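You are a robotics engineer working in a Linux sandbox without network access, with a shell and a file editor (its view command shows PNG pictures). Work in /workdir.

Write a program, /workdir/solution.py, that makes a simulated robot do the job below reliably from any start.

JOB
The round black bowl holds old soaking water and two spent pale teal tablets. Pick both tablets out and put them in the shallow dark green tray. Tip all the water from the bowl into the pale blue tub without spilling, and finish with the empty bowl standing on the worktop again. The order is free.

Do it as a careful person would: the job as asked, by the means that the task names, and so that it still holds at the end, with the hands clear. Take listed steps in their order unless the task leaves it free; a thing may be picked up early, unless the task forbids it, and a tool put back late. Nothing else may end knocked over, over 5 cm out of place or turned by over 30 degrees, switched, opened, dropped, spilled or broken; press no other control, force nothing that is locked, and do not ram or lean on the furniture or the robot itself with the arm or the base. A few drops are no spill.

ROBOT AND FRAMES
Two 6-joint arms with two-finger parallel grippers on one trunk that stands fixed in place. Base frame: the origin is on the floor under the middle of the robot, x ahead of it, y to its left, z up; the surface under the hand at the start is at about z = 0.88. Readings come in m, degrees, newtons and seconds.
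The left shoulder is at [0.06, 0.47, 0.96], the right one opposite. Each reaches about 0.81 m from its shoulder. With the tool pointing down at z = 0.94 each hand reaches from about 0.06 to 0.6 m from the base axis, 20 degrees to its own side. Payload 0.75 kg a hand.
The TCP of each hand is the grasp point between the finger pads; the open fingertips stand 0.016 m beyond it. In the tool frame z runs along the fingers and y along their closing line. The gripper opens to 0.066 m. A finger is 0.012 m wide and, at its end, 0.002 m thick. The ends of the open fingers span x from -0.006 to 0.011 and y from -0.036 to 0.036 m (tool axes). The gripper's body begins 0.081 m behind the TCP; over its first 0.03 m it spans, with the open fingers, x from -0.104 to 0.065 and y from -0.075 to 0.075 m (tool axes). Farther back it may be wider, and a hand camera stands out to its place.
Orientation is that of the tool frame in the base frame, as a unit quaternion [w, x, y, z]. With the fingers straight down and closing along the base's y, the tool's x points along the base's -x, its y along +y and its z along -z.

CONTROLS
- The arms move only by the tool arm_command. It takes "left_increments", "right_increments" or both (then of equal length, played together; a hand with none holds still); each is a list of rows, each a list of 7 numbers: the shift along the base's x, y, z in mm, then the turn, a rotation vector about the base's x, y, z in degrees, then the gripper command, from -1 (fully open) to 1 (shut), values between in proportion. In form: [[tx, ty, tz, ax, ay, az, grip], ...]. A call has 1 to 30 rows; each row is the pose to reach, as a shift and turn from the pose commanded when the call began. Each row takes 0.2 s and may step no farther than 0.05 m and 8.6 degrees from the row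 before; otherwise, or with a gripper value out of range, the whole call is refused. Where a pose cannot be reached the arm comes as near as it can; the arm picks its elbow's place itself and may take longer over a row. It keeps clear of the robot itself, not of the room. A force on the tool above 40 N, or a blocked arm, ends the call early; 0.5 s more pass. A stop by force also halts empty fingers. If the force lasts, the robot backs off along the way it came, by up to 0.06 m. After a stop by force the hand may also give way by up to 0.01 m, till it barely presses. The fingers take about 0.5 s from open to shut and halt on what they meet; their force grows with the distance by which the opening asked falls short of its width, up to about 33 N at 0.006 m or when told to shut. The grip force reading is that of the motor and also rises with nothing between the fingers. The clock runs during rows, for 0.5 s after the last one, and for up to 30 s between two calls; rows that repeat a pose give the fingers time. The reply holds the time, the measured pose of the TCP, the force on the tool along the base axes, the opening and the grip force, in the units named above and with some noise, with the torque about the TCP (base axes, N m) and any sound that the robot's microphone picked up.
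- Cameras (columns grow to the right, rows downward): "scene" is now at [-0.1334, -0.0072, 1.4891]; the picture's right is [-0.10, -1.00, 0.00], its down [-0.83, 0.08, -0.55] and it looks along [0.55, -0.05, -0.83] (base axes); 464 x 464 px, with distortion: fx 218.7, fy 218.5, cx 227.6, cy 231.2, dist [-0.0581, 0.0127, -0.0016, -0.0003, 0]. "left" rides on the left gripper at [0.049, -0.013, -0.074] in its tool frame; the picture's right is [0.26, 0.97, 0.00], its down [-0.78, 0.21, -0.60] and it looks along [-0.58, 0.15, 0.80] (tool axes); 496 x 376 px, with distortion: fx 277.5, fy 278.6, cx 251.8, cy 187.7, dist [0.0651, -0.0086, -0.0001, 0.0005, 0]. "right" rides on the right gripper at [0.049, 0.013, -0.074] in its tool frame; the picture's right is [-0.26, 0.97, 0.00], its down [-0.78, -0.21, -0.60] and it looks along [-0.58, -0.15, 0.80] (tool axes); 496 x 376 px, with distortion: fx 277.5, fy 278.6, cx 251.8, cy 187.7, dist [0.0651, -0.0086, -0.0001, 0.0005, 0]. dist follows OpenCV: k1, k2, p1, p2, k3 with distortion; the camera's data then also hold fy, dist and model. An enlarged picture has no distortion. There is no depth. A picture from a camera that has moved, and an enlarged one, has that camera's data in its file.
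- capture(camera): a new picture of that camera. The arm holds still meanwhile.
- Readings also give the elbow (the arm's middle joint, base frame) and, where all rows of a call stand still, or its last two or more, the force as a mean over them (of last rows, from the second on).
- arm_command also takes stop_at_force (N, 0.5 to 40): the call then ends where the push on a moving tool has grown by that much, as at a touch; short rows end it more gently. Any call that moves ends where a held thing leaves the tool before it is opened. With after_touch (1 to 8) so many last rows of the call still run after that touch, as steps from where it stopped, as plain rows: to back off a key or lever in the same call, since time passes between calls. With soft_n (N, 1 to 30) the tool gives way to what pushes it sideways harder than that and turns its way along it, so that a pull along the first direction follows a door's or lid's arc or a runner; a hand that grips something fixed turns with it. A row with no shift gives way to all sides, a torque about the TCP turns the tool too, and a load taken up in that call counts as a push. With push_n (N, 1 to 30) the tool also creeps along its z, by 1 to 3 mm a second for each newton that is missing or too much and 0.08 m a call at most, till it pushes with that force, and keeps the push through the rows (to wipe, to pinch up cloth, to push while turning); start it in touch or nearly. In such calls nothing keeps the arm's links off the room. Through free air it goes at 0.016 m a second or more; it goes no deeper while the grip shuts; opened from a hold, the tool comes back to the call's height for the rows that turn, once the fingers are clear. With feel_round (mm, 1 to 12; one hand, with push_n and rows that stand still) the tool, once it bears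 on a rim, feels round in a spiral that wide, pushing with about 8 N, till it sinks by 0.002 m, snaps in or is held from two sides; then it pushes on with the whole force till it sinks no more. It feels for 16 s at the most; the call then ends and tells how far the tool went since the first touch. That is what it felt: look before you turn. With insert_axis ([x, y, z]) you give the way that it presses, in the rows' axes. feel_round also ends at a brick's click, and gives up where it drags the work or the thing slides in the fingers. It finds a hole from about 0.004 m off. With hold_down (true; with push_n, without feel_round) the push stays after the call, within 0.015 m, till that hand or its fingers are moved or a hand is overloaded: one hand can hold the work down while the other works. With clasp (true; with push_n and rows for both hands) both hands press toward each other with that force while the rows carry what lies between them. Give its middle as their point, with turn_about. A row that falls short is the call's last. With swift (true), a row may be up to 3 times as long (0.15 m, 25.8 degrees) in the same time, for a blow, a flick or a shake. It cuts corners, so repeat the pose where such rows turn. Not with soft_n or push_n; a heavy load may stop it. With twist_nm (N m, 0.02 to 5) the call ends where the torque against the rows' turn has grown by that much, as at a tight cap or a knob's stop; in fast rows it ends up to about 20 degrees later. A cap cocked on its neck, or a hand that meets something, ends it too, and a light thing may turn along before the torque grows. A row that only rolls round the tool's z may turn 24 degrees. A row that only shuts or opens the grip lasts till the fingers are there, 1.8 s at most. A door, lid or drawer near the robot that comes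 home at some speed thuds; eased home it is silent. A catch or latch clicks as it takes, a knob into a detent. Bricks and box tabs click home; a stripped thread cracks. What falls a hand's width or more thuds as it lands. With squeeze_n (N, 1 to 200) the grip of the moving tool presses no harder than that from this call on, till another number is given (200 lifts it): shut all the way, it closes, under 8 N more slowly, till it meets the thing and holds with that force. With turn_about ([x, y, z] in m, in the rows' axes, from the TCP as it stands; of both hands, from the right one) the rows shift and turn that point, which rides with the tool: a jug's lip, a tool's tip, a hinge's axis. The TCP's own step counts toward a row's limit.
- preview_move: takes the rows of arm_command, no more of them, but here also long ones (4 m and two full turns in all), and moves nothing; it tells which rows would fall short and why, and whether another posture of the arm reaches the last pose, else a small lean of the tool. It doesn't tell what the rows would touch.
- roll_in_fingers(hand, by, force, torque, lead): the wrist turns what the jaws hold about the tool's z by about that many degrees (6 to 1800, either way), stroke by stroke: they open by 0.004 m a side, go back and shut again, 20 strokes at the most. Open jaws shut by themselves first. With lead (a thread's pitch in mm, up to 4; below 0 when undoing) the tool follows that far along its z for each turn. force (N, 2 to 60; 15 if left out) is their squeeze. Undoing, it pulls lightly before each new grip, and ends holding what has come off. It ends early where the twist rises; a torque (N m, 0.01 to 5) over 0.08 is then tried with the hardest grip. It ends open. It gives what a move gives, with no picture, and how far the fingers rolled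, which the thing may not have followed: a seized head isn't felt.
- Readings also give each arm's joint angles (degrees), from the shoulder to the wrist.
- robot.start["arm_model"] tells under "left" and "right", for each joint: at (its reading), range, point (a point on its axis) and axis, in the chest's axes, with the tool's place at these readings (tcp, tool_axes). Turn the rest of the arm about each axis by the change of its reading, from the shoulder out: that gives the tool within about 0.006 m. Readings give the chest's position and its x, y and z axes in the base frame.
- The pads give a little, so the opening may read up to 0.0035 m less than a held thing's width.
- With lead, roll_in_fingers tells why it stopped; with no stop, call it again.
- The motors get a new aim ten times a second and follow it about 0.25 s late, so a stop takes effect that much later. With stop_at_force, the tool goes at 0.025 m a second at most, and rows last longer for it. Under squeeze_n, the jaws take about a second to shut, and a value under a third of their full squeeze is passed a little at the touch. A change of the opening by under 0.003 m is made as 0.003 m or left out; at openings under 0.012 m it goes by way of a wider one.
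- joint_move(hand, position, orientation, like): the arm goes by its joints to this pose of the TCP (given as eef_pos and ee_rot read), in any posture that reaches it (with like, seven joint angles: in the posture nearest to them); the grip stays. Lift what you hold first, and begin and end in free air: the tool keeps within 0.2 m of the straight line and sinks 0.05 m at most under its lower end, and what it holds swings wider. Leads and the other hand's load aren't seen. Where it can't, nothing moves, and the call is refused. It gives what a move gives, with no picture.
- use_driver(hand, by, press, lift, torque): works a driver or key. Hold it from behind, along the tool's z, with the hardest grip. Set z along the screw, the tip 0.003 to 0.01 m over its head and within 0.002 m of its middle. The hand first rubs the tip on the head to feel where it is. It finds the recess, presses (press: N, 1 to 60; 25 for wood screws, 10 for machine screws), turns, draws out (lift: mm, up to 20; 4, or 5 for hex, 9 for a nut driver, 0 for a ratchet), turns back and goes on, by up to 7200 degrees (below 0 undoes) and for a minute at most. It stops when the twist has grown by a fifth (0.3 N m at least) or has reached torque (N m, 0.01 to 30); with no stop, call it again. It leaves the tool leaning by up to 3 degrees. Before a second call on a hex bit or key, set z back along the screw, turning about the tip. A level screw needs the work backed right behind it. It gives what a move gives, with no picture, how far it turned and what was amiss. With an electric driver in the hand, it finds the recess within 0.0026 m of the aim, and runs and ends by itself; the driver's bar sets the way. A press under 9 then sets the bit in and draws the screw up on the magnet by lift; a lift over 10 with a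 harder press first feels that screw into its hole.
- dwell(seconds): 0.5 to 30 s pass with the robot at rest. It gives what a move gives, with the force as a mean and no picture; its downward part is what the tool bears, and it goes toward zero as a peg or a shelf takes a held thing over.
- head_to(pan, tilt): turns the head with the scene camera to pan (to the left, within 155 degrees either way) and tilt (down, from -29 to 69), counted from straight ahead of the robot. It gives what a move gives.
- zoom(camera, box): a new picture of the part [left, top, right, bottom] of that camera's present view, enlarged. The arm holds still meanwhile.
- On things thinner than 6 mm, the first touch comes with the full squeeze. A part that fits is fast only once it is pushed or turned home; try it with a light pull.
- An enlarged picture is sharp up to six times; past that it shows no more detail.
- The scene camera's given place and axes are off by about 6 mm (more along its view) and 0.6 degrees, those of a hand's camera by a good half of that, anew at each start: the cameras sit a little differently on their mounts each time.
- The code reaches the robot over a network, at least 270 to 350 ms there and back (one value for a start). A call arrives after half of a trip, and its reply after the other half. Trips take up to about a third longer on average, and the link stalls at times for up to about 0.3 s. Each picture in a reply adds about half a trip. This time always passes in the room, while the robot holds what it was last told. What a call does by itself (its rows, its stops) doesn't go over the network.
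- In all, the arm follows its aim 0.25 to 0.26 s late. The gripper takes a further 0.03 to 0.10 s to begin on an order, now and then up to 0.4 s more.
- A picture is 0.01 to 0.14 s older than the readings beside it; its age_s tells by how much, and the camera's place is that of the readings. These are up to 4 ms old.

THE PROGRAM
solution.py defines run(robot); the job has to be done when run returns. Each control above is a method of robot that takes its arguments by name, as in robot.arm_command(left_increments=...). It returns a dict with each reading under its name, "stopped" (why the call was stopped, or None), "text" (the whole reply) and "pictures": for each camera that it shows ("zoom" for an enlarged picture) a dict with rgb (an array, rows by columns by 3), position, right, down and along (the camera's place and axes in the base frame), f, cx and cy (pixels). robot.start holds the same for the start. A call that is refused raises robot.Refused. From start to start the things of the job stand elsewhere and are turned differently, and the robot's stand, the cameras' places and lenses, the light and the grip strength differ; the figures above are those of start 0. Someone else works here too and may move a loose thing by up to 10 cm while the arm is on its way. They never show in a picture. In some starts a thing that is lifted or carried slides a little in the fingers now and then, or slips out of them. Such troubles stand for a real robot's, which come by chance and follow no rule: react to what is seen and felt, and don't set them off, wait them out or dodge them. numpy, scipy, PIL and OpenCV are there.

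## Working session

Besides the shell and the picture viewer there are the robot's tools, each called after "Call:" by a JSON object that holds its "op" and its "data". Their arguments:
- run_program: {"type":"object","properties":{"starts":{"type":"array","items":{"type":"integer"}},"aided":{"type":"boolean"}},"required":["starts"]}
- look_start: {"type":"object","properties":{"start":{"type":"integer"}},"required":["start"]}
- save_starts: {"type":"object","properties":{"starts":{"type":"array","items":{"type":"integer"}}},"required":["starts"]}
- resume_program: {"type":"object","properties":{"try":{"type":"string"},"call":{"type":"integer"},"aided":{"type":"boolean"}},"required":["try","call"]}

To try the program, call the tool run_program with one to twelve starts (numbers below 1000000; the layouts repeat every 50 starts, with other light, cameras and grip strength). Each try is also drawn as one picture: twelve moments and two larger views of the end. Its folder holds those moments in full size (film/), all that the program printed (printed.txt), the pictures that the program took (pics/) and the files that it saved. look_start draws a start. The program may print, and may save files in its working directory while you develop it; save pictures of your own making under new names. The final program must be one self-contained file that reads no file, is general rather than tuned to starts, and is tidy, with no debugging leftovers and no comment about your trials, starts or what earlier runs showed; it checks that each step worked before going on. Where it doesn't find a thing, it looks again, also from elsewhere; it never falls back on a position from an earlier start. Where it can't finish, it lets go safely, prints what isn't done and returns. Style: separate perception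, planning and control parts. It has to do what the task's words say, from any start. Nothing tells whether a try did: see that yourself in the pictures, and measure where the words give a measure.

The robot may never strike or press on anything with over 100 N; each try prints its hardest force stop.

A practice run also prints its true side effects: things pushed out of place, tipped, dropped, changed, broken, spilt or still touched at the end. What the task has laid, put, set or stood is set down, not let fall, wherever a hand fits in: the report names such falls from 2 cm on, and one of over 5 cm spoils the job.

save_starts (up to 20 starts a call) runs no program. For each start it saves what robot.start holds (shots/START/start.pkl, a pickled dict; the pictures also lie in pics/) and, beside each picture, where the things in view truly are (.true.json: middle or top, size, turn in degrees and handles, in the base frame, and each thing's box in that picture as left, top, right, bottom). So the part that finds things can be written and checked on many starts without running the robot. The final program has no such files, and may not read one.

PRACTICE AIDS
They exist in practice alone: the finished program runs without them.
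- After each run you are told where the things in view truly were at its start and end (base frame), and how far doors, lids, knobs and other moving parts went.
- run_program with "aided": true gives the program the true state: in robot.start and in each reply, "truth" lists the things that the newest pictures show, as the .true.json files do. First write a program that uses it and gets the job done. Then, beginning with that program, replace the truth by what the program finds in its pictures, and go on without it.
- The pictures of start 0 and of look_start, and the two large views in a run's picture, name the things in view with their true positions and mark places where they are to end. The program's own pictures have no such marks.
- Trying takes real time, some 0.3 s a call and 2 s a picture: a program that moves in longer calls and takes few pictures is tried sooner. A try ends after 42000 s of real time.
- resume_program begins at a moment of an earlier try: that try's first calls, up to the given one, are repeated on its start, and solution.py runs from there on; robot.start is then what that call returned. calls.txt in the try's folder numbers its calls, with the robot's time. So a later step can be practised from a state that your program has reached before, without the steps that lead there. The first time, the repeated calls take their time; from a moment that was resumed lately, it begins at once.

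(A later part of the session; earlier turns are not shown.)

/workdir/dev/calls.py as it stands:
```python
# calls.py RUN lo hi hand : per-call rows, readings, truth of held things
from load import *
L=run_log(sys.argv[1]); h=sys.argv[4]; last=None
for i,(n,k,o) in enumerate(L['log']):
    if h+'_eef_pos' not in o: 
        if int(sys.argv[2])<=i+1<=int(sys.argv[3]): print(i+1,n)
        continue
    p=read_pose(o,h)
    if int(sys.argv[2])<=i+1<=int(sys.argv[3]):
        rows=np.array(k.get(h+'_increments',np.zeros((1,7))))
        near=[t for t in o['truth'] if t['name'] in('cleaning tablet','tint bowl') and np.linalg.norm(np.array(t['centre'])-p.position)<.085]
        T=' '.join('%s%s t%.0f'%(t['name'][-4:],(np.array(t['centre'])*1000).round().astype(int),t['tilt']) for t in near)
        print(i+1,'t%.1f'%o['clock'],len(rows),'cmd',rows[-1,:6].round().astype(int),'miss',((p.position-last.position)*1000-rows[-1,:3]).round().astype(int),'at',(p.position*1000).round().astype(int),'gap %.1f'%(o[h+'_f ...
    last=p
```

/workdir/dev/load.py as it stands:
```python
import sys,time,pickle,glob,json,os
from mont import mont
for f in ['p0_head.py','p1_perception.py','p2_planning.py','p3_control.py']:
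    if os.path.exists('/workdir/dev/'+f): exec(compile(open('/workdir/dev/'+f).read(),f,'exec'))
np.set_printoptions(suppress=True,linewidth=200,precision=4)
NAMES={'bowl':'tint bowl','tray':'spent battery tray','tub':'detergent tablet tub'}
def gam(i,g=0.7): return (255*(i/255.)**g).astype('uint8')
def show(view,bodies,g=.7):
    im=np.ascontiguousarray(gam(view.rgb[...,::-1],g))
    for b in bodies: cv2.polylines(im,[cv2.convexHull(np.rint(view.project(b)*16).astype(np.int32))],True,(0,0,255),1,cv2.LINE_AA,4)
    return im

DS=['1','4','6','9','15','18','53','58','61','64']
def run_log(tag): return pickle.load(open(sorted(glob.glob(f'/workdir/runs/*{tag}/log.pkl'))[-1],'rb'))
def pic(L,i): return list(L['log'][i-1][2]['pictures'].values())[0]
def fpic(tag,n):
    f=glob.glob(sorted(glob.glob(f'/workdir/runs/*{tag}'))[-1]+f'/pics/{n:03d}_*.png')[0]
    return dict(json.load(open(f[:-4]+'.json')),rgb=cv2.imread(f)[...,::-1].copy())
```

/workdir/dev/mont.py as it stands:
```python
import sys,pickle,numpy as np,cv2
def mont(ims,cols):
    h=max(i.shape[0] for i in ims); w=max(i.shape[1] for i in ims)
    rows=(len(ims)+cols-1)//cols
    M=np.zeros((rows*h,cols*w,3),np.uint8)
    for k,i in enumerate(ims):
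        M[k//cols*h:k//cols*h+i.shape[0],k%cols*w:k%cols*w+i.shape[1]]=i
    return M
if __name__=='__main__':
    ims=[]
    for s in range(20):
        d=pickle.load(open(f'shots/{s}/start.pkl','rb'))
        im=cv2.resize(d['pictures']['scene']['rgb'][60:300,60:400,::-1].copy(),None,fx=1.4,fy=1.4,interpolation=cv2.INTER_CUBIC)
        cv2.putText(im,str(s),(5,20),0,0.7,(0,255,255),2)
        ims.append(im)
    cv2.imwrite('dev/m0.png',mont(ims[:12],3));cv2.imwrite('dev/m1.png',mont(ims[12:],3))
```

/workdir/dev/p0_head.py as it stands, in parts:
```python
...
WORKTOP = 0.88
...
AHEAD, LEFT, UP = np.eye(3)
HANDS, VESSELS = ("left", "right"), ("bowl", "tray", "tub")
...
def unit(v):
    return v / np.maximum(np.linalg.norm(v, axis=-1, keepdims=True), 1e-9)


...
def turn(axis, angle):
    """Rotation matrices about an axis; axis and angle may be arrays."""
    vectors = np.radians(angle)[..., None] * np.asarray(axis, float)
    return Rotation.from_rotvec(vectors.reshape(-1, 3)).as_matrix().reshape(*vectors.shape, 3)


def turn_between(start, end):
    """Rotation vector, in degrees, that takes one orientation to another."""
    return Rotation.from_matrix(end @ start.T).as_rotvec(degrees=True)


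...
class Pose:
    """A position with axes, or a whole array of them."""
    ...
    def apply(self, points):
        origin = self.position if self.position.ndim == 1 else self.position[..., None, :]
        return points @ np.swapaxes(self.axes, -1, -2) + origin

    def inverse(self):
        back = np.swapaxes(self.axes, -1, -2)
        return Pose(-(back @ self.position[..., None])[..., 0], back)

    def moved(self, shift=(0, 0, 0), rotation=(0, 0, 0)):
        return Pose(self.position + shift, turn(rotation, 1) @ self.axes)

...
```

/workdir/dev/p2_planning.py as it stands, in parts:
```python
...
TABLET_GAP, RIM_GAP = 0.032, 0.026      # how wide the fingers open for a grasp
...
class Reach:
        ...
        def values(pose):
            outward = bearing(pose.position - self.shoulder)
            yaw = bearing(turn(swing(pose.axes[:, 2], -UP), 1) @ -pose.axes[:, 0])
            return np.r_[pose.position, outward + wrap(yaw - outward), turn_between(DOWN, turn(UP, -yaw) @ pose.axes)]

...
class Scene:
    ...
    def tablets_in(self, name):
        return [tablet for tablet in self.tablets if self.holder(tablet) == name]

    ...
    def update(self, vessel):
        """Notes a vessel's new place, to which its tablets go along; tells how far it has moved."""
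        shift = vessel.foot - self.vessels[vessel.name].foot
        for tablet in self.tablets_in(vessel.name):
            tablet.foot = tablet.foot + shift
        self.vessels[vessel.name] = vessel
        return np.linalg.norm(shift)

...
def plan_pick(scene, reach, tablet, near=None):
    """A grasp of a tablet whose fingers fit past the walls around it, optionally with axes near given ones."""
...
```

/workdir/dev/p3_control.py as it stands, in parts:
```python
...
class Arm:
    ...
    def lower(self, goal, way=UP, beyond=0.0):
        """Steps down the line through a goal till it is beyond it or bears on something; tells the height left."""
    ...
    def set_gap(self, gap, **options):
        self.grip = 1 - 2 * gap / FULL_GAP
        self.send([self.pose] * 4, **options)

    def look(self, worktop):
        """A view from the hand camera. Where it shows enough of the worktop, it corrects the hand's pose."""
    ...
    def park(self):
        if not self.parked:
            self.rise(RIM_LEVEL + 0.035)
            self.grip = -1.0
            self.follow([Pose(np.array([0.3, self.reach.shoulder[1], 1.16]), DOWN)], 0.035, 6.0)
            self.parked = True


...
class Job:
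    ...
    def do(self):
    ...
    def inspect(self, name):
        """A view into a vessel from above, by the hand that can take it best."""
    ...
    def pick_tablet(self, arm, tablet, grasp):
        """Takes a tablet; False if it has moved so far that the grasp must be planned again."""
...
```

```bash
cd /workdir/dev
cat > s_reset.py <<'E'
def go(J):
    arm=J.arms[0]; arm.set_gap(RIM_GAP); J.carrier=None
    J.inspect('tray'); t=J.scene.tablets_in('tray')[0]
    g=plan_pick(J.scene,arm.reach,t).pose
    rise=arm.rise
    def low_rise(level,way=UP):
        rise(WORKTOP+0.035 if J.carrier else level,way)
    arm.rise=low_rise
    print(J.pick_tablet(arm,t,g),arm.tip)
    print(arm.lower(g.moved(0.003*UP))); arm.set_gap(TABLET_GAP+.003); J.carrier=None; arm.park()
E
python3 mkres.py 014_start16 50 s_reset.py
```

```text
3006743 left {'bowl': (array([0.32299558, 0.13858103, 0.88      ]), np.float64(-4.524610997023366e-05)), 'tray': (array([0.50157028, 0.07124561, 0.88      ]), np.float64(104.26338122675139)), 'tub': (array([ 0.34396414, -0.1909315 ,  0.88      ]), np.float64(72.47043350425363))}
```

Call:
{"op": "resume_program", "data": {"try": "014_start16", "call": 50, "aided": true}}

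```text
start 16: the program ran to its end; ended at 138 s after 38 calls; force stops 0; side effects: none; picture: runs/016_start16/film.png
truly, at the start (base frame, m): cleaning tablet middle [0.313, 0.141, 0.888], turned 131.0 degrees; spent battery tray middle [0.494, 0.064, 0.895], turned -76.0 degrees; cleaning tablet middle [0.333, 0.117, 0.888], turned 131.0 degrees; tint bowl middle [0.323, 0.129, 0.91], turned 130.0 degrees; detergent tablet tub middle [0.335, -0.198, 0.897], turned 72.0 degrees; brush cup middle [0.398, -0.58, 0.928], turned 0.0 degrees; nail lamp start button middle [0.543, 0.365, 0.968], slid to -0.0 (shut 0.0, open 0.003); powder brush middle [0.37, -0.7, 0.888], turned 0.0 degrees; press-on nail holder middle [0.528, 0.23, 0.894], turned -90.0 degrees; comb middle [0.533, -0.5, 0.883], turned -90.0 degrees; powder brush middle [0.37, -0.735, 0.888], turned 0.0 degrees; press-on nail holder middle [0.583, 0.23, 0.894], turned -90.0 degrees; nail lamp middle [0.573, 0.41, 0.922], turned -90.0 degrees; heat mat middle [0.548, -0.23, 0.881], turned -90.0 degrees; wig stand middle [0.728, -0.4, 1.048], turned -90.0 degrees; heated hair brush middle [0.548, -0.23, 0.901], turned -90.0 degrees
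truly, at the end (base frame, m): spent battery tray middle [0.49, 0.071, 0.895], turned -76.0 degrees; cleaning tablet middle [0.496, 0.063, 0.887], turned 111.0 degrees; tint bowl middle [0.317, 0.134, 0.91], turned 130.0 degrees; detergent tablet tub middle [0.335, -0.198, 0.897], turned 72.0 degrees; brush cup middle [0.398, -0.58, 0.928], turned 0.0 degrees; nail lamp start button middle [0.543, 0.365, 0.968], slid to -0.0 (shut 0.0, open 0.003); nail polish cap middle [0.546, 0.565, 0.936], turned -63.0 degrees; powder brush middle [0.37, -0.7, 0.888], turned 0.0 degrees; comb middle [0.533, -0.5, 0.883], turned -90.0 degrees; nail polish cap middle [0.558, 0.61, 0.936], turned -72.0 degrees; nail lamp middle [0.573, 0.41, 0.922], turned -90.0 degrees; nail polish bottle middle [0.546, 0.565, 0.905], turned -63.0 degrees; powder brush middle [0.37, -0.735, 0.888], turned 0.0 degrees; nail polish cap middle [0.546, 0.655, 0.936], turned -81.0 degrees; nail polish bottle middle [0.558, 0.61, 0.905], turned -72.0 degrees; nail polish bottle middle [0.546, 0.655, 0.905], turned -81.0 degrees
truly, parts that move: nail lamp start button slides from 0 (shut) to 3 (open) mm: -0 at the start, -0 to -0 on the way, -0 at the end; powder compact lid turns from 0 (shut) to 125 (open) degrees: -0 at the start, -0 to -0 on the way, -0 at the end; make-up mirror switch slides from 0 (shut) to 13 (open) mm: 0 at the start, 0 to 0 on the way, 0 at the end; make-up mirror head turns from 0 (shut) to 30 (open) degrees: 0 at the start, 0 to 0 on the way, 0 at the end; brush washer start button slides from 0 (shut) to 3 (open) mm: -0 at the start, -0 to -0 on the way, -0 at the end; scrub disc turns from 0 (shut) to 360 (open) degrees: -0 at the start, -0 to -0 on the way, -0 at the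 end
True [0.49948466 0.07724571 0.91045787]
-0.001415397689160769
```

```bash
cd /workdir/dev
cat > t39.py <<'E'
# per-call error of the carried bowl (own code of the run): estimate - truth in the tub frame
import sys,pickle,glob,numpy as np,io,contextlib,types
for tag in sys.argv[1:]:
    d=sorted(glob.glob(f'/workdir/runs/*{tag}'))[-1]; L=pickle.load(open(d+'/log.pkl','rb'))
    m=types.ModuleType('old'); sys.modules['old']=m; G=m.__dict__
    exec(compile(open(d+'/solution.py').read(),'old','exec'),G)
    class End(BaseException): pass
    out=[]; st={}
    class R:
        class Refused(Exception): pass
        start=L['start']; i=0
        def __getattr__(s,n):
            def f(**k):
                if s.i and J.scene is not None:
                    T={t['name']:t for t in L['log'][s.i-1][2]['truth']}
                    if 'off' not in st: st['off']=np.r_[J.scene.vessels['tub'].foot[:2]-T['detergent tablet tub']['centre'][:2],0]
                    if J.hold is not None and 'tint bowl' in T:
                        b=J.carried_bowl; out.append((s.i,b.apply(np.array([0,0,.03]))-st['off'],np.array(T['tint bowl']['centre']),np.degrees(np.arccos(b.axes[2,2])),T['tint bowl']['tilt'],b.axes[:,2],J.scene.vessels['tub'].foot-st['off'],J.scene.vessels['tub'].yaw,L['log'][s.i-1][0]))
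                if s.i>=len(L['log']) or L['log'][s.i][0]!=n: raise End
                s.i+=1; return L['log'][s.i-1][2]
            return f
    G['LOG']=G['Logged'](R()); J=G['Job'](G['LOG'])
    try:
        with contextlib.redirect_stdout(io.StringIO()): J.do()
    except End: pass
    top=max(out,key=lambda o:o[3]); a=G['heading'](np.array(float(top[7]))); a*=np.sign(a@top[5]); F=np.array([a,np.cross([0,0,1],a),[0,0,1]])
    print(tag,'pour heading %.0f'%G['bearing'](a),[t for n,t in G['LOG'].notes if t.startswith('locate') and out[0][0]<=n<=out[-1][0]])
    lastt=-99
    for k,(i,e,t,te,tt,z,tub,yaw,n) in enumerate(out):
        if abs(te-lastt)>11 or n=='capture' or k==len(out)-1:
            lastt=te; print('  %d%s tilt %.0f/%.0f'%(i,'*'*(n=='capture'),te,tt),'true-est',(F@(t-e)*1000).round().astype(int),'est lateral %.0f'%(F[1]@(e-tub)*1000))
E
(python3 t39.py 014_start3 014_start1 > o1.txt & python3 t39.py 014_start7 014_start16 > o2.txt; wait); cat o1.txt o2.txt
```

```text
014_start3 pour heading -109 ['locate True']
  131 tilt 0/0 true-est [-5 -5  1] est lateral -128
  137 tilt 29/31 true-est [-2 11  5] est lateral -1
  138* tilt 31/31 true-est [ 3  5 -2] est lateral 4
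  144 tilt 42/42 true-est [ 3 11  0] est lateral 0
  148 tilt 54/54 true-est [ 5 18  0] est lateral 0
  152 tilt 66/65 true-est [ 9 25 -1] est lateral 2
  156 tilt 78/75 true-est [11 30 -5] est lateral -1
  160 tilt 90/87 true-est [13 34 -9] est lateral -1
  164 tilt 102/98 true-est [ 12  37 -10] est lateral 0
  166 tilt 4/3 true-est [ 4  4 -5] est lateral -4
  178 tilt 0/1 true-est [ -1 -13  -5] est lateral -119
014_start1 pour heading -133 ['locate True']
  130 tilt 0/3 true-est [-1 -2  5] est lateral -196
  143 tilt 18/14 true-est [-3  0 11] est lateral 2
  144 tilt 30/27 true-est [-2  0 10] est lateral -1
  145* tilt 31/27 true-est [2 3 3] est lateral -3
  151 tilt 42/38 true-est [3 3 4] est lateral -1
  155 tilt 54/50 true-est [4 3 3] est lateral -1
  159 tilt 66/61 true-est [5 6 2] est lateral 0
  163 tilt 78/73 true-est [5 7 1] est lateral 0
  167 tilt 90/85 true-est [ 6  8 -1] est lateral 1
  171 tilt 102/97 true-est [ 6 10 -3] est lateral 1
  173 tilt 14/9 true-est [1 2 5] est lateral 2
  174 tilt 0/5 true-est [0 2 5] est lateral 0
  204 tilt 1/6 true-est [3 2 1] est lateral -195
014_start7 pour heading -103 ['locate True']
  130 tilt 0/0 true-est [-4 -3  3] est lateral -133
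  137 tilt 30/21 true-est [ 1  6 -8] est lateral -0
  138* tilt 25/21 true-est [-3  0 -4] est lateral 6
  143 tilt 39/34 true-est [-3 -4 -6] est lateral 1
  147 tilt 51/46 true-est [-4 -8 -8] est lateral 0
  151 tilt 63/57 true-est [ -3 -12  -9] est lateral -0
  155 tilt 75/69 true-est [ -5 -20 -12] est lateral 2
  159 tilt 87/80 true-est [ -7 -25 -13] est lateral -0
  163 tilt 99/93 true-est [ -9 -33 -13] est lateral -0
  166 tilt 0/7 true-est [-1 -2 -1] est lateral -0
  180 tilt 1/11 true-est [-10  -8   2] est lateral -131
014_start16 pour heading -107 ['locate True']
  133 tilt 0/4 true-est [2 3 5] est lateral -122
  145 tilt 30/24 true-est [ 1 -2 11] est lateral 0
  146* tilt 31/24 true-est [ 5 -1 10] est lateral -0
  152 tilt 42/35 true-est [ 6 -2 10] est lateral 1
  156 tilt 54/47 true-est [7 0 8] est lateral -0
  160 tilt 66/60 true-est [9 1 7] est lateral -0
  164 tilt 78/71 true-est [9 4 6] est lateral 0
  168 tilt 91/84 true-est [10  6  4] est lateral -0
  172 tilt 102/95 true-est [10  9  2] est lateral 1
  174 tilt 15/11 true-est [ 3 -4 11] est lateral 2
  175 tilt 0/13 true-est [ 1 -3 12] est lateral 1
  205 tilt 0/10 true-est [3 6 3] est lateral -121
```

```bash
cd /workdir/dev
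cat > mkkin.py <<'E'
# per run: located looks (joints, reading, true pose) and carried-bowl samples -> kin/RUN.pkl
import sys,pickle,glob,numpy as np,io,contextlib,types,os
os.makedirs('kin',exist_ok=True)
for tag in sys.argv[1:]:
    d=sorted(glob.glob(f'/workdir/runs/*{tag}'))[-1]; L=pickle.load(open(d+'/log.pkl','rb'))
    m=types.ModuleType('old'); sys.modules['old']=m; G=m.__dict__
    exec(compile(open(d+'/solution.py').read(),'old','exec'),G)
    class End(BaseException): pass
    D=dict(model=L['start']['arm_model'],looks=[],bowl=[]); last={}
    P=lambda p:(p.position.copy(),p.axes.copy())
    class R:
        class Refused(Exception): pass
        start=L['start']; i=0
        def __getattr__(s,n):
            def f(**k):
                if s.i and J.scene is not None:
                    T={t['name']:t for t in L['log'][s.i-1][2]['truth']}
                    if 'off' not in D: D['off']={n:J.scene.vessels[n].foot[:2]-T[k]['centre'][:2] for n,k in (('tub','detergent tablet tub'),('bowl','tint bowl'))}
                    if J.hold is not None and 'tint bowl' in T:
                        h=J.carrier.hand; D['bowl'].append(dict(n=s.i,hand=h,q=last[h+'_joint angles'],reading=P(J.carrier.reading),est=P(J.carrier.pose),hold=P(J.hold),true=np.array(T['tint bowl']['centre']),tilt=T['tint bowl']['tilt'],yaw=T['tint bowl']['yaw']))
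                if s.i>=len(L['log']) or L['log'][s.i][0]!=n: raise End
                s.i+=1; o=L['log'][s.i-1][2]; last.update({a:b for a,b in o.items() if a.startswith(('left_','right_'))}); return o
            return f
    r=R(); G['LOG']=G['Logged'](r); J=G['Job'](G['LOG'])
    loc=G['WorktopMap'].locate; cur={}
    def loc2(s,v): cur['v']=loc(s,v); return cur['v']
    G['WorktopMap'].locate=loc2; look=G['Arm'].look
    def look2(s,*a):
        x=look(s,*a)
        if cur['v'] is not None: D['looks'].append(dict(n=r.i,hand=s.hand,q=last[s.hand+'_joint angles'],reading=P(s.reading),cam=P(cur['v'].pose),loaded=J.hold is not None,force=last[s.hand+'_force']))
        return x
    G['Arm'].look=look2
    try:
        with contextlib.redirect_stdout(io.StringIO()): J.do()
    except End: pass
    D['mount']={a.hand:P(a.mount) for a in J.arms}
    pickle.dump(D,open(f'kin/{tag}.pkl','wb')); print(tag,len(D['looks']),len(D['bowl']),flush=True)
E
(python3 mkkin.py 014_start{3,1,2} 012_start{0,1,2} & python3 mkkin.py 014_start{7,16,4} 012_start{3,4,6}; wait) | tr '\n' ';'
cat > t40.py <<'E'
from load import *
class K:
    def __init__(s,m):
        i=s.i=[0,1,3,4,5,6]; s.q0=np.array(m['at'])[i]; s.pt=np.array(m['point'])[i]+[0,0,.96]; s.ax=unit(np.array(m['axis'])[i])
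        u,_,vt=np.linalg.svd(np.array(m['tool_axes']).T); s.tool=Pose(np.array(m['tcp'])+[0,0,.96],u@vt)
    def chain(s,q):
        T=Pose(np.zeros(3),np.eye(3)); A=[];P=[]
        for a,p,d in zip(s.ax,s.pt,np.array(q)[s.i]-s.q0):
            A.append(T.axes@a);P.append(T.apply(p)); r=turn(a,d); T=T@Pose(p-r@p,r)
        return T@s.tool,np.array(A),np.array(P)
    def jac(s,q):
        t,A,P=s.chain(q); return np.r_[np.cross(A,t.position-P).T*1000*np.pi/180,A.T]   # mm,deg per deg
    def grav(s,q,load=0):
        t,A,P=s.chain(q); coms=[None,(P[1]+P[2])/2,(P[2]+P[3])/2,(P[3]+P[4])/2,P[4]+.06*t.axes[:,2],t.position-.1*t.axes[:,2]]; ms=[0,.8,.32,.41,.12,.45]
        return np.array([sum(A[j]@np.cross(coms[k]-P[j],-9.8*ms[k]*UP) for k in range(max(j,1),6))+A[j]@np.cross(t.position-P[j],-9.8*load*UP) for j in range(6)])
def obs(D,l):
    true=Pose(*l['cam'])@Pose(*D['mount'][l['hand']]).inverse(); r=Pose(*l['reading'])
    off=np.r_[np.mean(list(D['off'].values()),0),0]
    return np.r_[(true.position-off-r.position)*1000,turn_between(r.axes,true.axes)]
if __name__=='__main__':
  for f in sys.argv[1:]:
    D=pickle.load(open(f'kin/{f}.pkl','rb'))
    for h in HANDS:
        k=K(D['model'][h])
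        for l in D['looks']:
            if l['hand']==h:
                e=obs(D,l); print(f[4:],h[0],'%3d'%l['n'],'q',np.array(l['q'])[k.i].round().astype(int),'err',e.round(1),'as joints',np.linalg.solve(k.jac(l['q']),e).round(1))
E
python3 t40.py 014_start3 014_start7
```

```text
014_start3 15 48;014_start7 18 51;014_start1 18 75;014_start16 16 73;014_start2 17 0;014_start4 17 76;012_start0 15 31;012_start3 14 35;012_start1 13 35;012_start4 25 20;012_start2 16 0;012_start6 13 32;start3 l  12 q [35 12 88  0 90  2] err [ 0.6  4.3 -1.1  4.5 -0.2  0.9] as joints [ 1.2  1.2 -1.3 -3.4  2.4  2.7]
start3 l  14 q [ 59  30  52   2 104   0] err [ 6.   3.9 -3.4  4.  -2.   2. ] as joints [ 0.6  2.1 -2.9 -3.5  3.1  2.2]
start3 l  17 q [ 56  17  74   9  79 144] err [ 5.1  5.3 -7.   4.2 -0.6  1.2] as joints [ 0.4  1.8 -2.  -3.3  3.   2.2]
start3 l  20 q [ 56  15  87  10  67 138] err [ 3.6  5.3 -7.2  4.2 -0.5  0.5] as joints [ 0.5  1.7 -1.7 -3.4  2.9  2.3]
start3 l  40 q [ 39  40  40  16  88 125] err [-0.5  4.6 -9.1  4.5  0.5  1.7] as joints [ 0.9  1.9 -2.8 -3.7  3.4  3. ]
start3 l  44 q [ 42  41  52  11  75 139] err [-1.1  5.9 -8.2  4.6  0.4  1. ] as joints [ 0.8  1.7 -2.3 -3.7  3.5  2.8]
start3 l  55 q [ 40  41  44  14  83 134] err [-1.2  5.1 -9.1  4.5  0.5  1.3] as joints [ 0.9  1.8 -2.5 -3.7  3.4  2.9]
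start3 l  60 q [ 57  22  65   2  90 149] err [ 5.1  5.3 -4.6  4.1 -1.   1.8] as joints [ 0.5  1.9 -2.2 -3.2  3.2  2.2]
start3 l  63 q [ 62  30  61  -4  99 153] err [ 6.4  4.5 -0.6  4.  -1.7  1.9] as joints [ 0.3  2.2 -3.1 -3.1  3.7  2. ]
start3 l  87 q [ 39  44  36  14  96 -66] err [-0.7  3.3 -7.2  4.2 -0.1  2. ] as joints [ 1.   1.6 -2.3 -3.5  2.5  3.1]
start3 l 110 q [ 38  44  30  13  98 -68] err [-0.7  3.3 -8.3  4.   0.   2.4] as joints [ 1.   1.4 -1.8 -3.5  2.2  3. ]
start3 r 113 q [34 12 87  0 91  1] err [-0.9  5.9  0.2  4.8  1.2  0.7] as joints [-1.4 -0.7  0.7  4.2 -1.8 -2.8]
start3 r 115 q [ 60  39  39   8  95 -44] err [-5.9  1.6  2.3  3.9  2.4  1.9] as joints [-1.  -3.3  6.   4.3 -4.6 -2.6]
start3 r 118 q [ 69  40  48  -7  89 -64] err [-7.3  0.  -1.7  3.1  3.3  1.7] as joints [-0.9 -2.9  5.3  4.3 -4.3 -1.9]
start3 r 138 q [44 26 63  9 73 92] err [-1.4  1.5  6.2  4.   1.9  1. ] as joints [-1.5 -0.9  1.1  5.1 -1.1 -2.8]
start7 l  12 q [34 12 87  0 91  1] err [ 1.7  1.7 -2.2  3.7 -1.8 -1.4] as joints [ 1.7  0.5 -0.3 -4.   0.3  1. ]
start7 l  14 q [ 56  22  66   3 100  -1] err [ 6.9  0.6 -3.   2.6 -3.2 -0.4] as joints [ 1.   1.1 -1.2 -4.   0.5  0.5]
start7 l  16 q [ 55  18  74   3  90 110] err [ 6.4  1.  -1.1  3.2 -2.5 -0.4] as joints [ 1.   1.5 -2.1 -3.9  1.7  0.8]
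start7 l  19 q [ 62  18  81  -9  85 121] err [ 7.2 -1.4  2.7  2.8 -3.  -0.7] as joints [ 1.   1.5 -2.4 -3.9  2.   0.6]
start7 l  38 q [ 43  45  31   4 101  32] err [ 1.4  1.  -2.4  3.3 -2.2  0.5] as joints [ 1.3  1.2 -2.  -4.1  1.4  0.9]
start7 l  42 q [43 40 52 -2 73 23] err [ 2.4 -1.1 -2.5  3.6 -2.4 -0.8] as joints [ 1.4  1.3 -1.9 -4.5  1.2  0.8]
start7 l  56 q [43 42 39  3 94 21] err [ 3.2  0.4 -3.5  3.3 -2.3  0.2] as joints [ 1.2  1.4 -2.  -4.2  1.1  0.8]
start7 l  58 q [ 51  16  77  12  86 101] err [ 5.5  1.3 -3.9  3.4 -2.3 -0.7] as joints [ 1.1  1.4 -1.9 -3.9  1.5  0.9]
start7 l  61 q [50 14 89 15 75 97] err [ 3.3  1.3 -4.4  3.4 -2.2 -1.5] as joints [ 1.3  1.3 -1.6 -4.1  1.4  1. ]
start7 l  81 q [ 39  50  21   9 107 -31] err [-1.4 -1.6 -5.7  3.6 -2.2  1.5] as joints [ 1.7 -0.2  1.2 -4.5 -0.7  1.7]
start7 l  85 q [ 38  41  49   7  85 -39] err [ 0.6 -2.  -4.9  3.8 -2.1 -0.3] as joints [ 1.7  1.2 -1.7 -4.4  0.9  1.6]
start7 l  99 q [ 38  43  39   7  94 -33] err [ 0.5 -2.9 -5.6  3.7 -2.3  0.6] as joints [ 1.8  1.3 -1.7 -4.5  0.7  1.8]
start7 l 187 q [ 56  21  58   4 108  -1] err [ 6.4  0.  -3.4  2.7 -3.1  0.5] as joints [ 1.1  1.2 -1.3 -4.1  0.5  0.8]
start7 r 104 q [33 10 90  0 90  1] err [10.4  0.1  0.2 -5.1 -4.1 -1.5] as joints [ 2.2  1.2 -1.8 -5.8 -0.1  4.8]
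start7 r 107 q [  70   40   38   -4   82 -148] err [-0.3  6.  -1.3 -0.7 -2.5 -3. ] as joints [ 1.6  2.1 -3.3 -4.1  1.3  3.8]
start7 r 119 q [ 55  35  43  20  91 -52] err [ 0.8  5.9 -8.4 -3.2 -2.7 -3.3] as joints [ 2.   1.4 -1.9 -5.  -0.   4.6]
start7 r 122 q [ 72  40  49 -14  81 -94] err [-1.4  6.6  0.5  0.6 -4.5 -1.8] as joints [ 1.9  0.2  0.4 -4.8 -1.6  4.2]
start7 r 138 q [47 22 69 10 87 -1] err [ 5.   3.8 -4.9 -3.7 -3.8 -2.4] as joints [ 2.1  1.1 -1.5 -5.5 -0.4  4.6]
```

```bash
cd /workdir/dev; cat > t41.py <<'E'
from t40 import *
def rawobs(D,l):
    true=Pose(*l['cam'])@Pose(*D['mount'][l['hand']]).inverse(); r=Pose(*l['reading'])
    return np.r_[(true.position-r.position)*1000,turn_between(r.axes,true.axes)]
def design(k,q,reading):
    p=reading[0]; 
    return np.c_[k.jac(q),np.eye(6)[:,:3]]
def run(prior,noise,verbose=False,comp=np.zeros(6),resid=1):
  res=[]
  for f in sorted(glob.glob('kin/*.pkl')):
    D=pickle.load(open(f,'rb')); B=D['bowl']
    if not B: continue
    top=max(B,key=lambda b:b['tilt'])
    if top['tilt']<60: continue
    h=top['hand']; k=K(D['model'][h]); off=np.r_[D['off']['tub'],0]
    Ls=[l for l in D['looks'] if l['hand']==h and l['n']<top['n']]
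    A=np.vstack([design(k,l['q'],l['reading'])/noise[:,None] for l in Ls]+[np.diag(1/prior)])
    y=[rawobs(D,l)-k.jac(l['q'])@(comp*k.grav(l['q'])) for l in Ls]
    x=np.linalg.lstsq(A,np.r_[np.concatenate([v/noise for v in y]),np.zeros(len(prior))],rcond=None)[0]
    r=resid*(y[-1]-design(k,Ls[-1]['q'],Ls[-1]['reading'])@x)
    o=[]
    for b in B:
        if b['n']>top['n'] or b['tilt']<25: continue
        e=design(k,b['q'],b['reading'])@x+r+k.jac(b['q'])@(comp*k.grav(b['q'])); new=Pose(*b['reading']).moved(e[:3]/1000,e[3:])
        row=[b['tilt']]
        for tool in (Pose(*b['est']),new):
            bowl=tool@Pose(*b['hold']).inverse(); row+=[*(b['true']+off-bowl.apply(np.array([0,0,.03])))*1000,b['tilt']-np.degrees(np.arccos(bowl.axes[2,2]))]
        o.append(row)
    a=unit(bowl.axes[:,2]*[1,1,0]); F=np.array([a,np.cross(UP,a),UP]); o=np.array(o); o[:,1:4]=o[:,1:4]@F.T; o[:,5:8]=o[:,5:8]@F.T
    pick=[np.abs(o[:,0]-t).argmin() for t in (30,65,95)]; res.append(o[pick[1:],5:])
    if verbose: print(f[4:-4],len(Ls),'old',*o[pick,1:5].round().astype(int),'new',*o[pick,5:].round().astype(int),x.round(1))
  return np.sqrt((np.array(res)**2).mean((0,1)))
if __name__=='__main__':
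  print(run(np.array([2,2,2,5,3,4,10,10,3.]),np.array([1.5,1.5,1.5,.4,.4,.4]),True))
  for pr in ([2,2,2,5,3,4,10,10,3.],[2,1,1,5,1,4,10,10,5.],[2,2,3,5,4,4,10,10,10.],[2,1,1.5,5,2,4,15,15,2.]):
    print(pr,[run(np.array(pr),np.array([p,p,p,.4,.4,.4]),resid=rs).round(1) for p in (1,3) for rs in (0,1)])
E
python3 t41.py
```

```text
012_start0 2 old [ 8 -4  4 -7] [ 9 -8  4 -7] [10 -8  5 -7] new [ 9 -5  5 -7] [ 7 -4 -2 -7] [ 4 -5 -4 -7] [ 0.7  1.5 -1.7 -2.8  1.8 -1.5  1.3  0.5  0.9]
012_start1 2 old [ 6  0  3 -3] [ 5  5 -4 -3] [ 3  7 -7 -4] new [ 8  3  3 -3] [ 9  5 -4 -4] [ 7  6 -7 -5] [ 0.   0.2 -0.6  1.1  0.5  0.6 10.   1.2  0.1]
012_start3 2 old [ 2 -4  9 -1] [-2  4 -2 -2] [-8  7 -5 -2] new [ 2  4  3 -1] [ 1  4  2 -1] [ 1  3  2 -2] [-0.7  0.9 -1.2  4.5 -1.1 -2.3 -5.1  6.   0.2]
012_start6 13 old [ 5 -4  0  1] [-1 -2  0  2] [-3 -3  7  3] new [4 0 0 1] [ 3 -1 -2  1] [ 1  0 -1  1] [ 0.2  0.2 -0.4  0.4  1.6  2.   7.1  6.7 -1.6]
014_start1 4 old [ 2  3  4 -4] [ 4  5  1 -5] [ 6  9 -2 -5] new [ 3  3  4 -4] [ 6  2  0 -6] [ 8  2 -4 -5] [-0.1  0.2 -0.1  1.4  0.3  0.6 10.9  0.7  2.1]
014_start16 3 old [ 5 -1 10 -7] [ 9  3  7 -7] [10  9  2 -7] new [ 6 -2 10 -7] [12 -2  4 -8] [12 -3 -2 -8] [-0.1 -0.  -0.1  1.9  1.  -1.9 16.5  1.7 -0. ]
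014_start3 4 old [-3 10  5  2] [ 7 26 -1 -1] [  9  38 -10  -4] new [ 2  5 -2  0] [ 4  7 -4  0] [ 2  7 -6 -1] [-0.4  0.2 -0.4  4.4 -1.5 -1.7 -1.6  4.3  0.2]
014_start4 3 old [-3 -6  1  0] [-10   0   3  -2] [-11   9   6  -2] new [-4 -6  1  0] [-6 -7  1 -3] [-7 -7  5 -2] [-0.6  0.6 -1.2  2.3  0.2 -0.7 -1.1  2.9 -2. ]
014_start7 5 old [-4 -2 -5 -5] [ -6 -17 -11  -6] [-14 -32 -13  -6] new [-4 -1 -4 -5] [-4 -2 -1 -5] [-3 -2  0 -5] [ 2.5  0.8 -0.5 -5.1 -0.8  4.9 -3.9 -6.3  1.5]
[6.3596 4.4172 3.3654 4.771 ]
[2, 2, 2, 5, 3, 4, 10, 10, 3.0] [array([6.4, 4.2, 3.2, 4.8]), array([6.5, 4.3, 3.5, 4.8]), array([6. , 4.5, 3. , 4.7]), array([6.2, 4.6, 3.2, 4.7])]
[2, 1, 1, 5, 1, 4, 10, 10, 5.0] [array([6.3, 4.1, 3.1, 4.7]), array([6.4, 4.2, 3.4, 4.7]), array([6. , 4.3, 3. , 4.6]), array([6.1, 4.5, 3.4, 4.7])]
[2, 2, 3, 5, 4, 4, 10, 10, 10.0] [array([6.4, 4.1, 3.2, 4.8]), array([6.4, 4.2, 3.4, 4.8]), array([5.7, 4.3, 3. , 4.7]), array([5.8, 4.5, 3.1, 4.7])]
[2, 1, 1.5, 5, 2, 4, 15, 15, 2.0] [array([6.5, 4.2, 3.2, 4.8]), array([6.6, 4.2, 3.5, 4.8]), array([6.3, 4.4, 3. , 4.7]), array([6.4, 4.5, 3.3, 4.7])]
```

```bash
cd /workdir; ls dev; wc -l dev/p*.py
```

```text
calls.py
dev_log.py
exp1.py
exp2.py
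fd.pkl
fp.py
kin
kin.py
lib.py
load.py
m0.png
m1.png
mk.sh
mkkin.py
mkres.py
mkset.py
mont.py
notes.py
o1.txt
o2.txt
p0_head.py
p1_perception.py
p2_planning.py
p3_control.py
pics.py
ps.py
reg.py
regs003.pkl
replay.py
s_pour.py
s_reset.py
sets
t1.py
t10.py
t11.py
t12.py
t13.py
t14.py
t15.py
t16.py
t17.py
t18.py
t19.py
t2.py
t20.py
t21.py
t22.py
t23.py
t24.py
t25.py
t26.py
t27.py
t28.py
t29.py
t3.py
t30.py
t31.py
t32.py
t33.py
t34.py
t35.py
t36.py
t37.py
t38.py
t39.py
t4.py
t40.py
t41.py
t5.py
t6.py
t7.py
t8.py
t9.py
tr.py
v.png
v2.png
views.pkl
  111 dev/p0_head.py
  418 dev/p1_perception.py
  311 dev/p2_planning.py
  553 dev/p3_control.py
   10 dev/pics.py
   21 dev/ps.py
 1424 total
```

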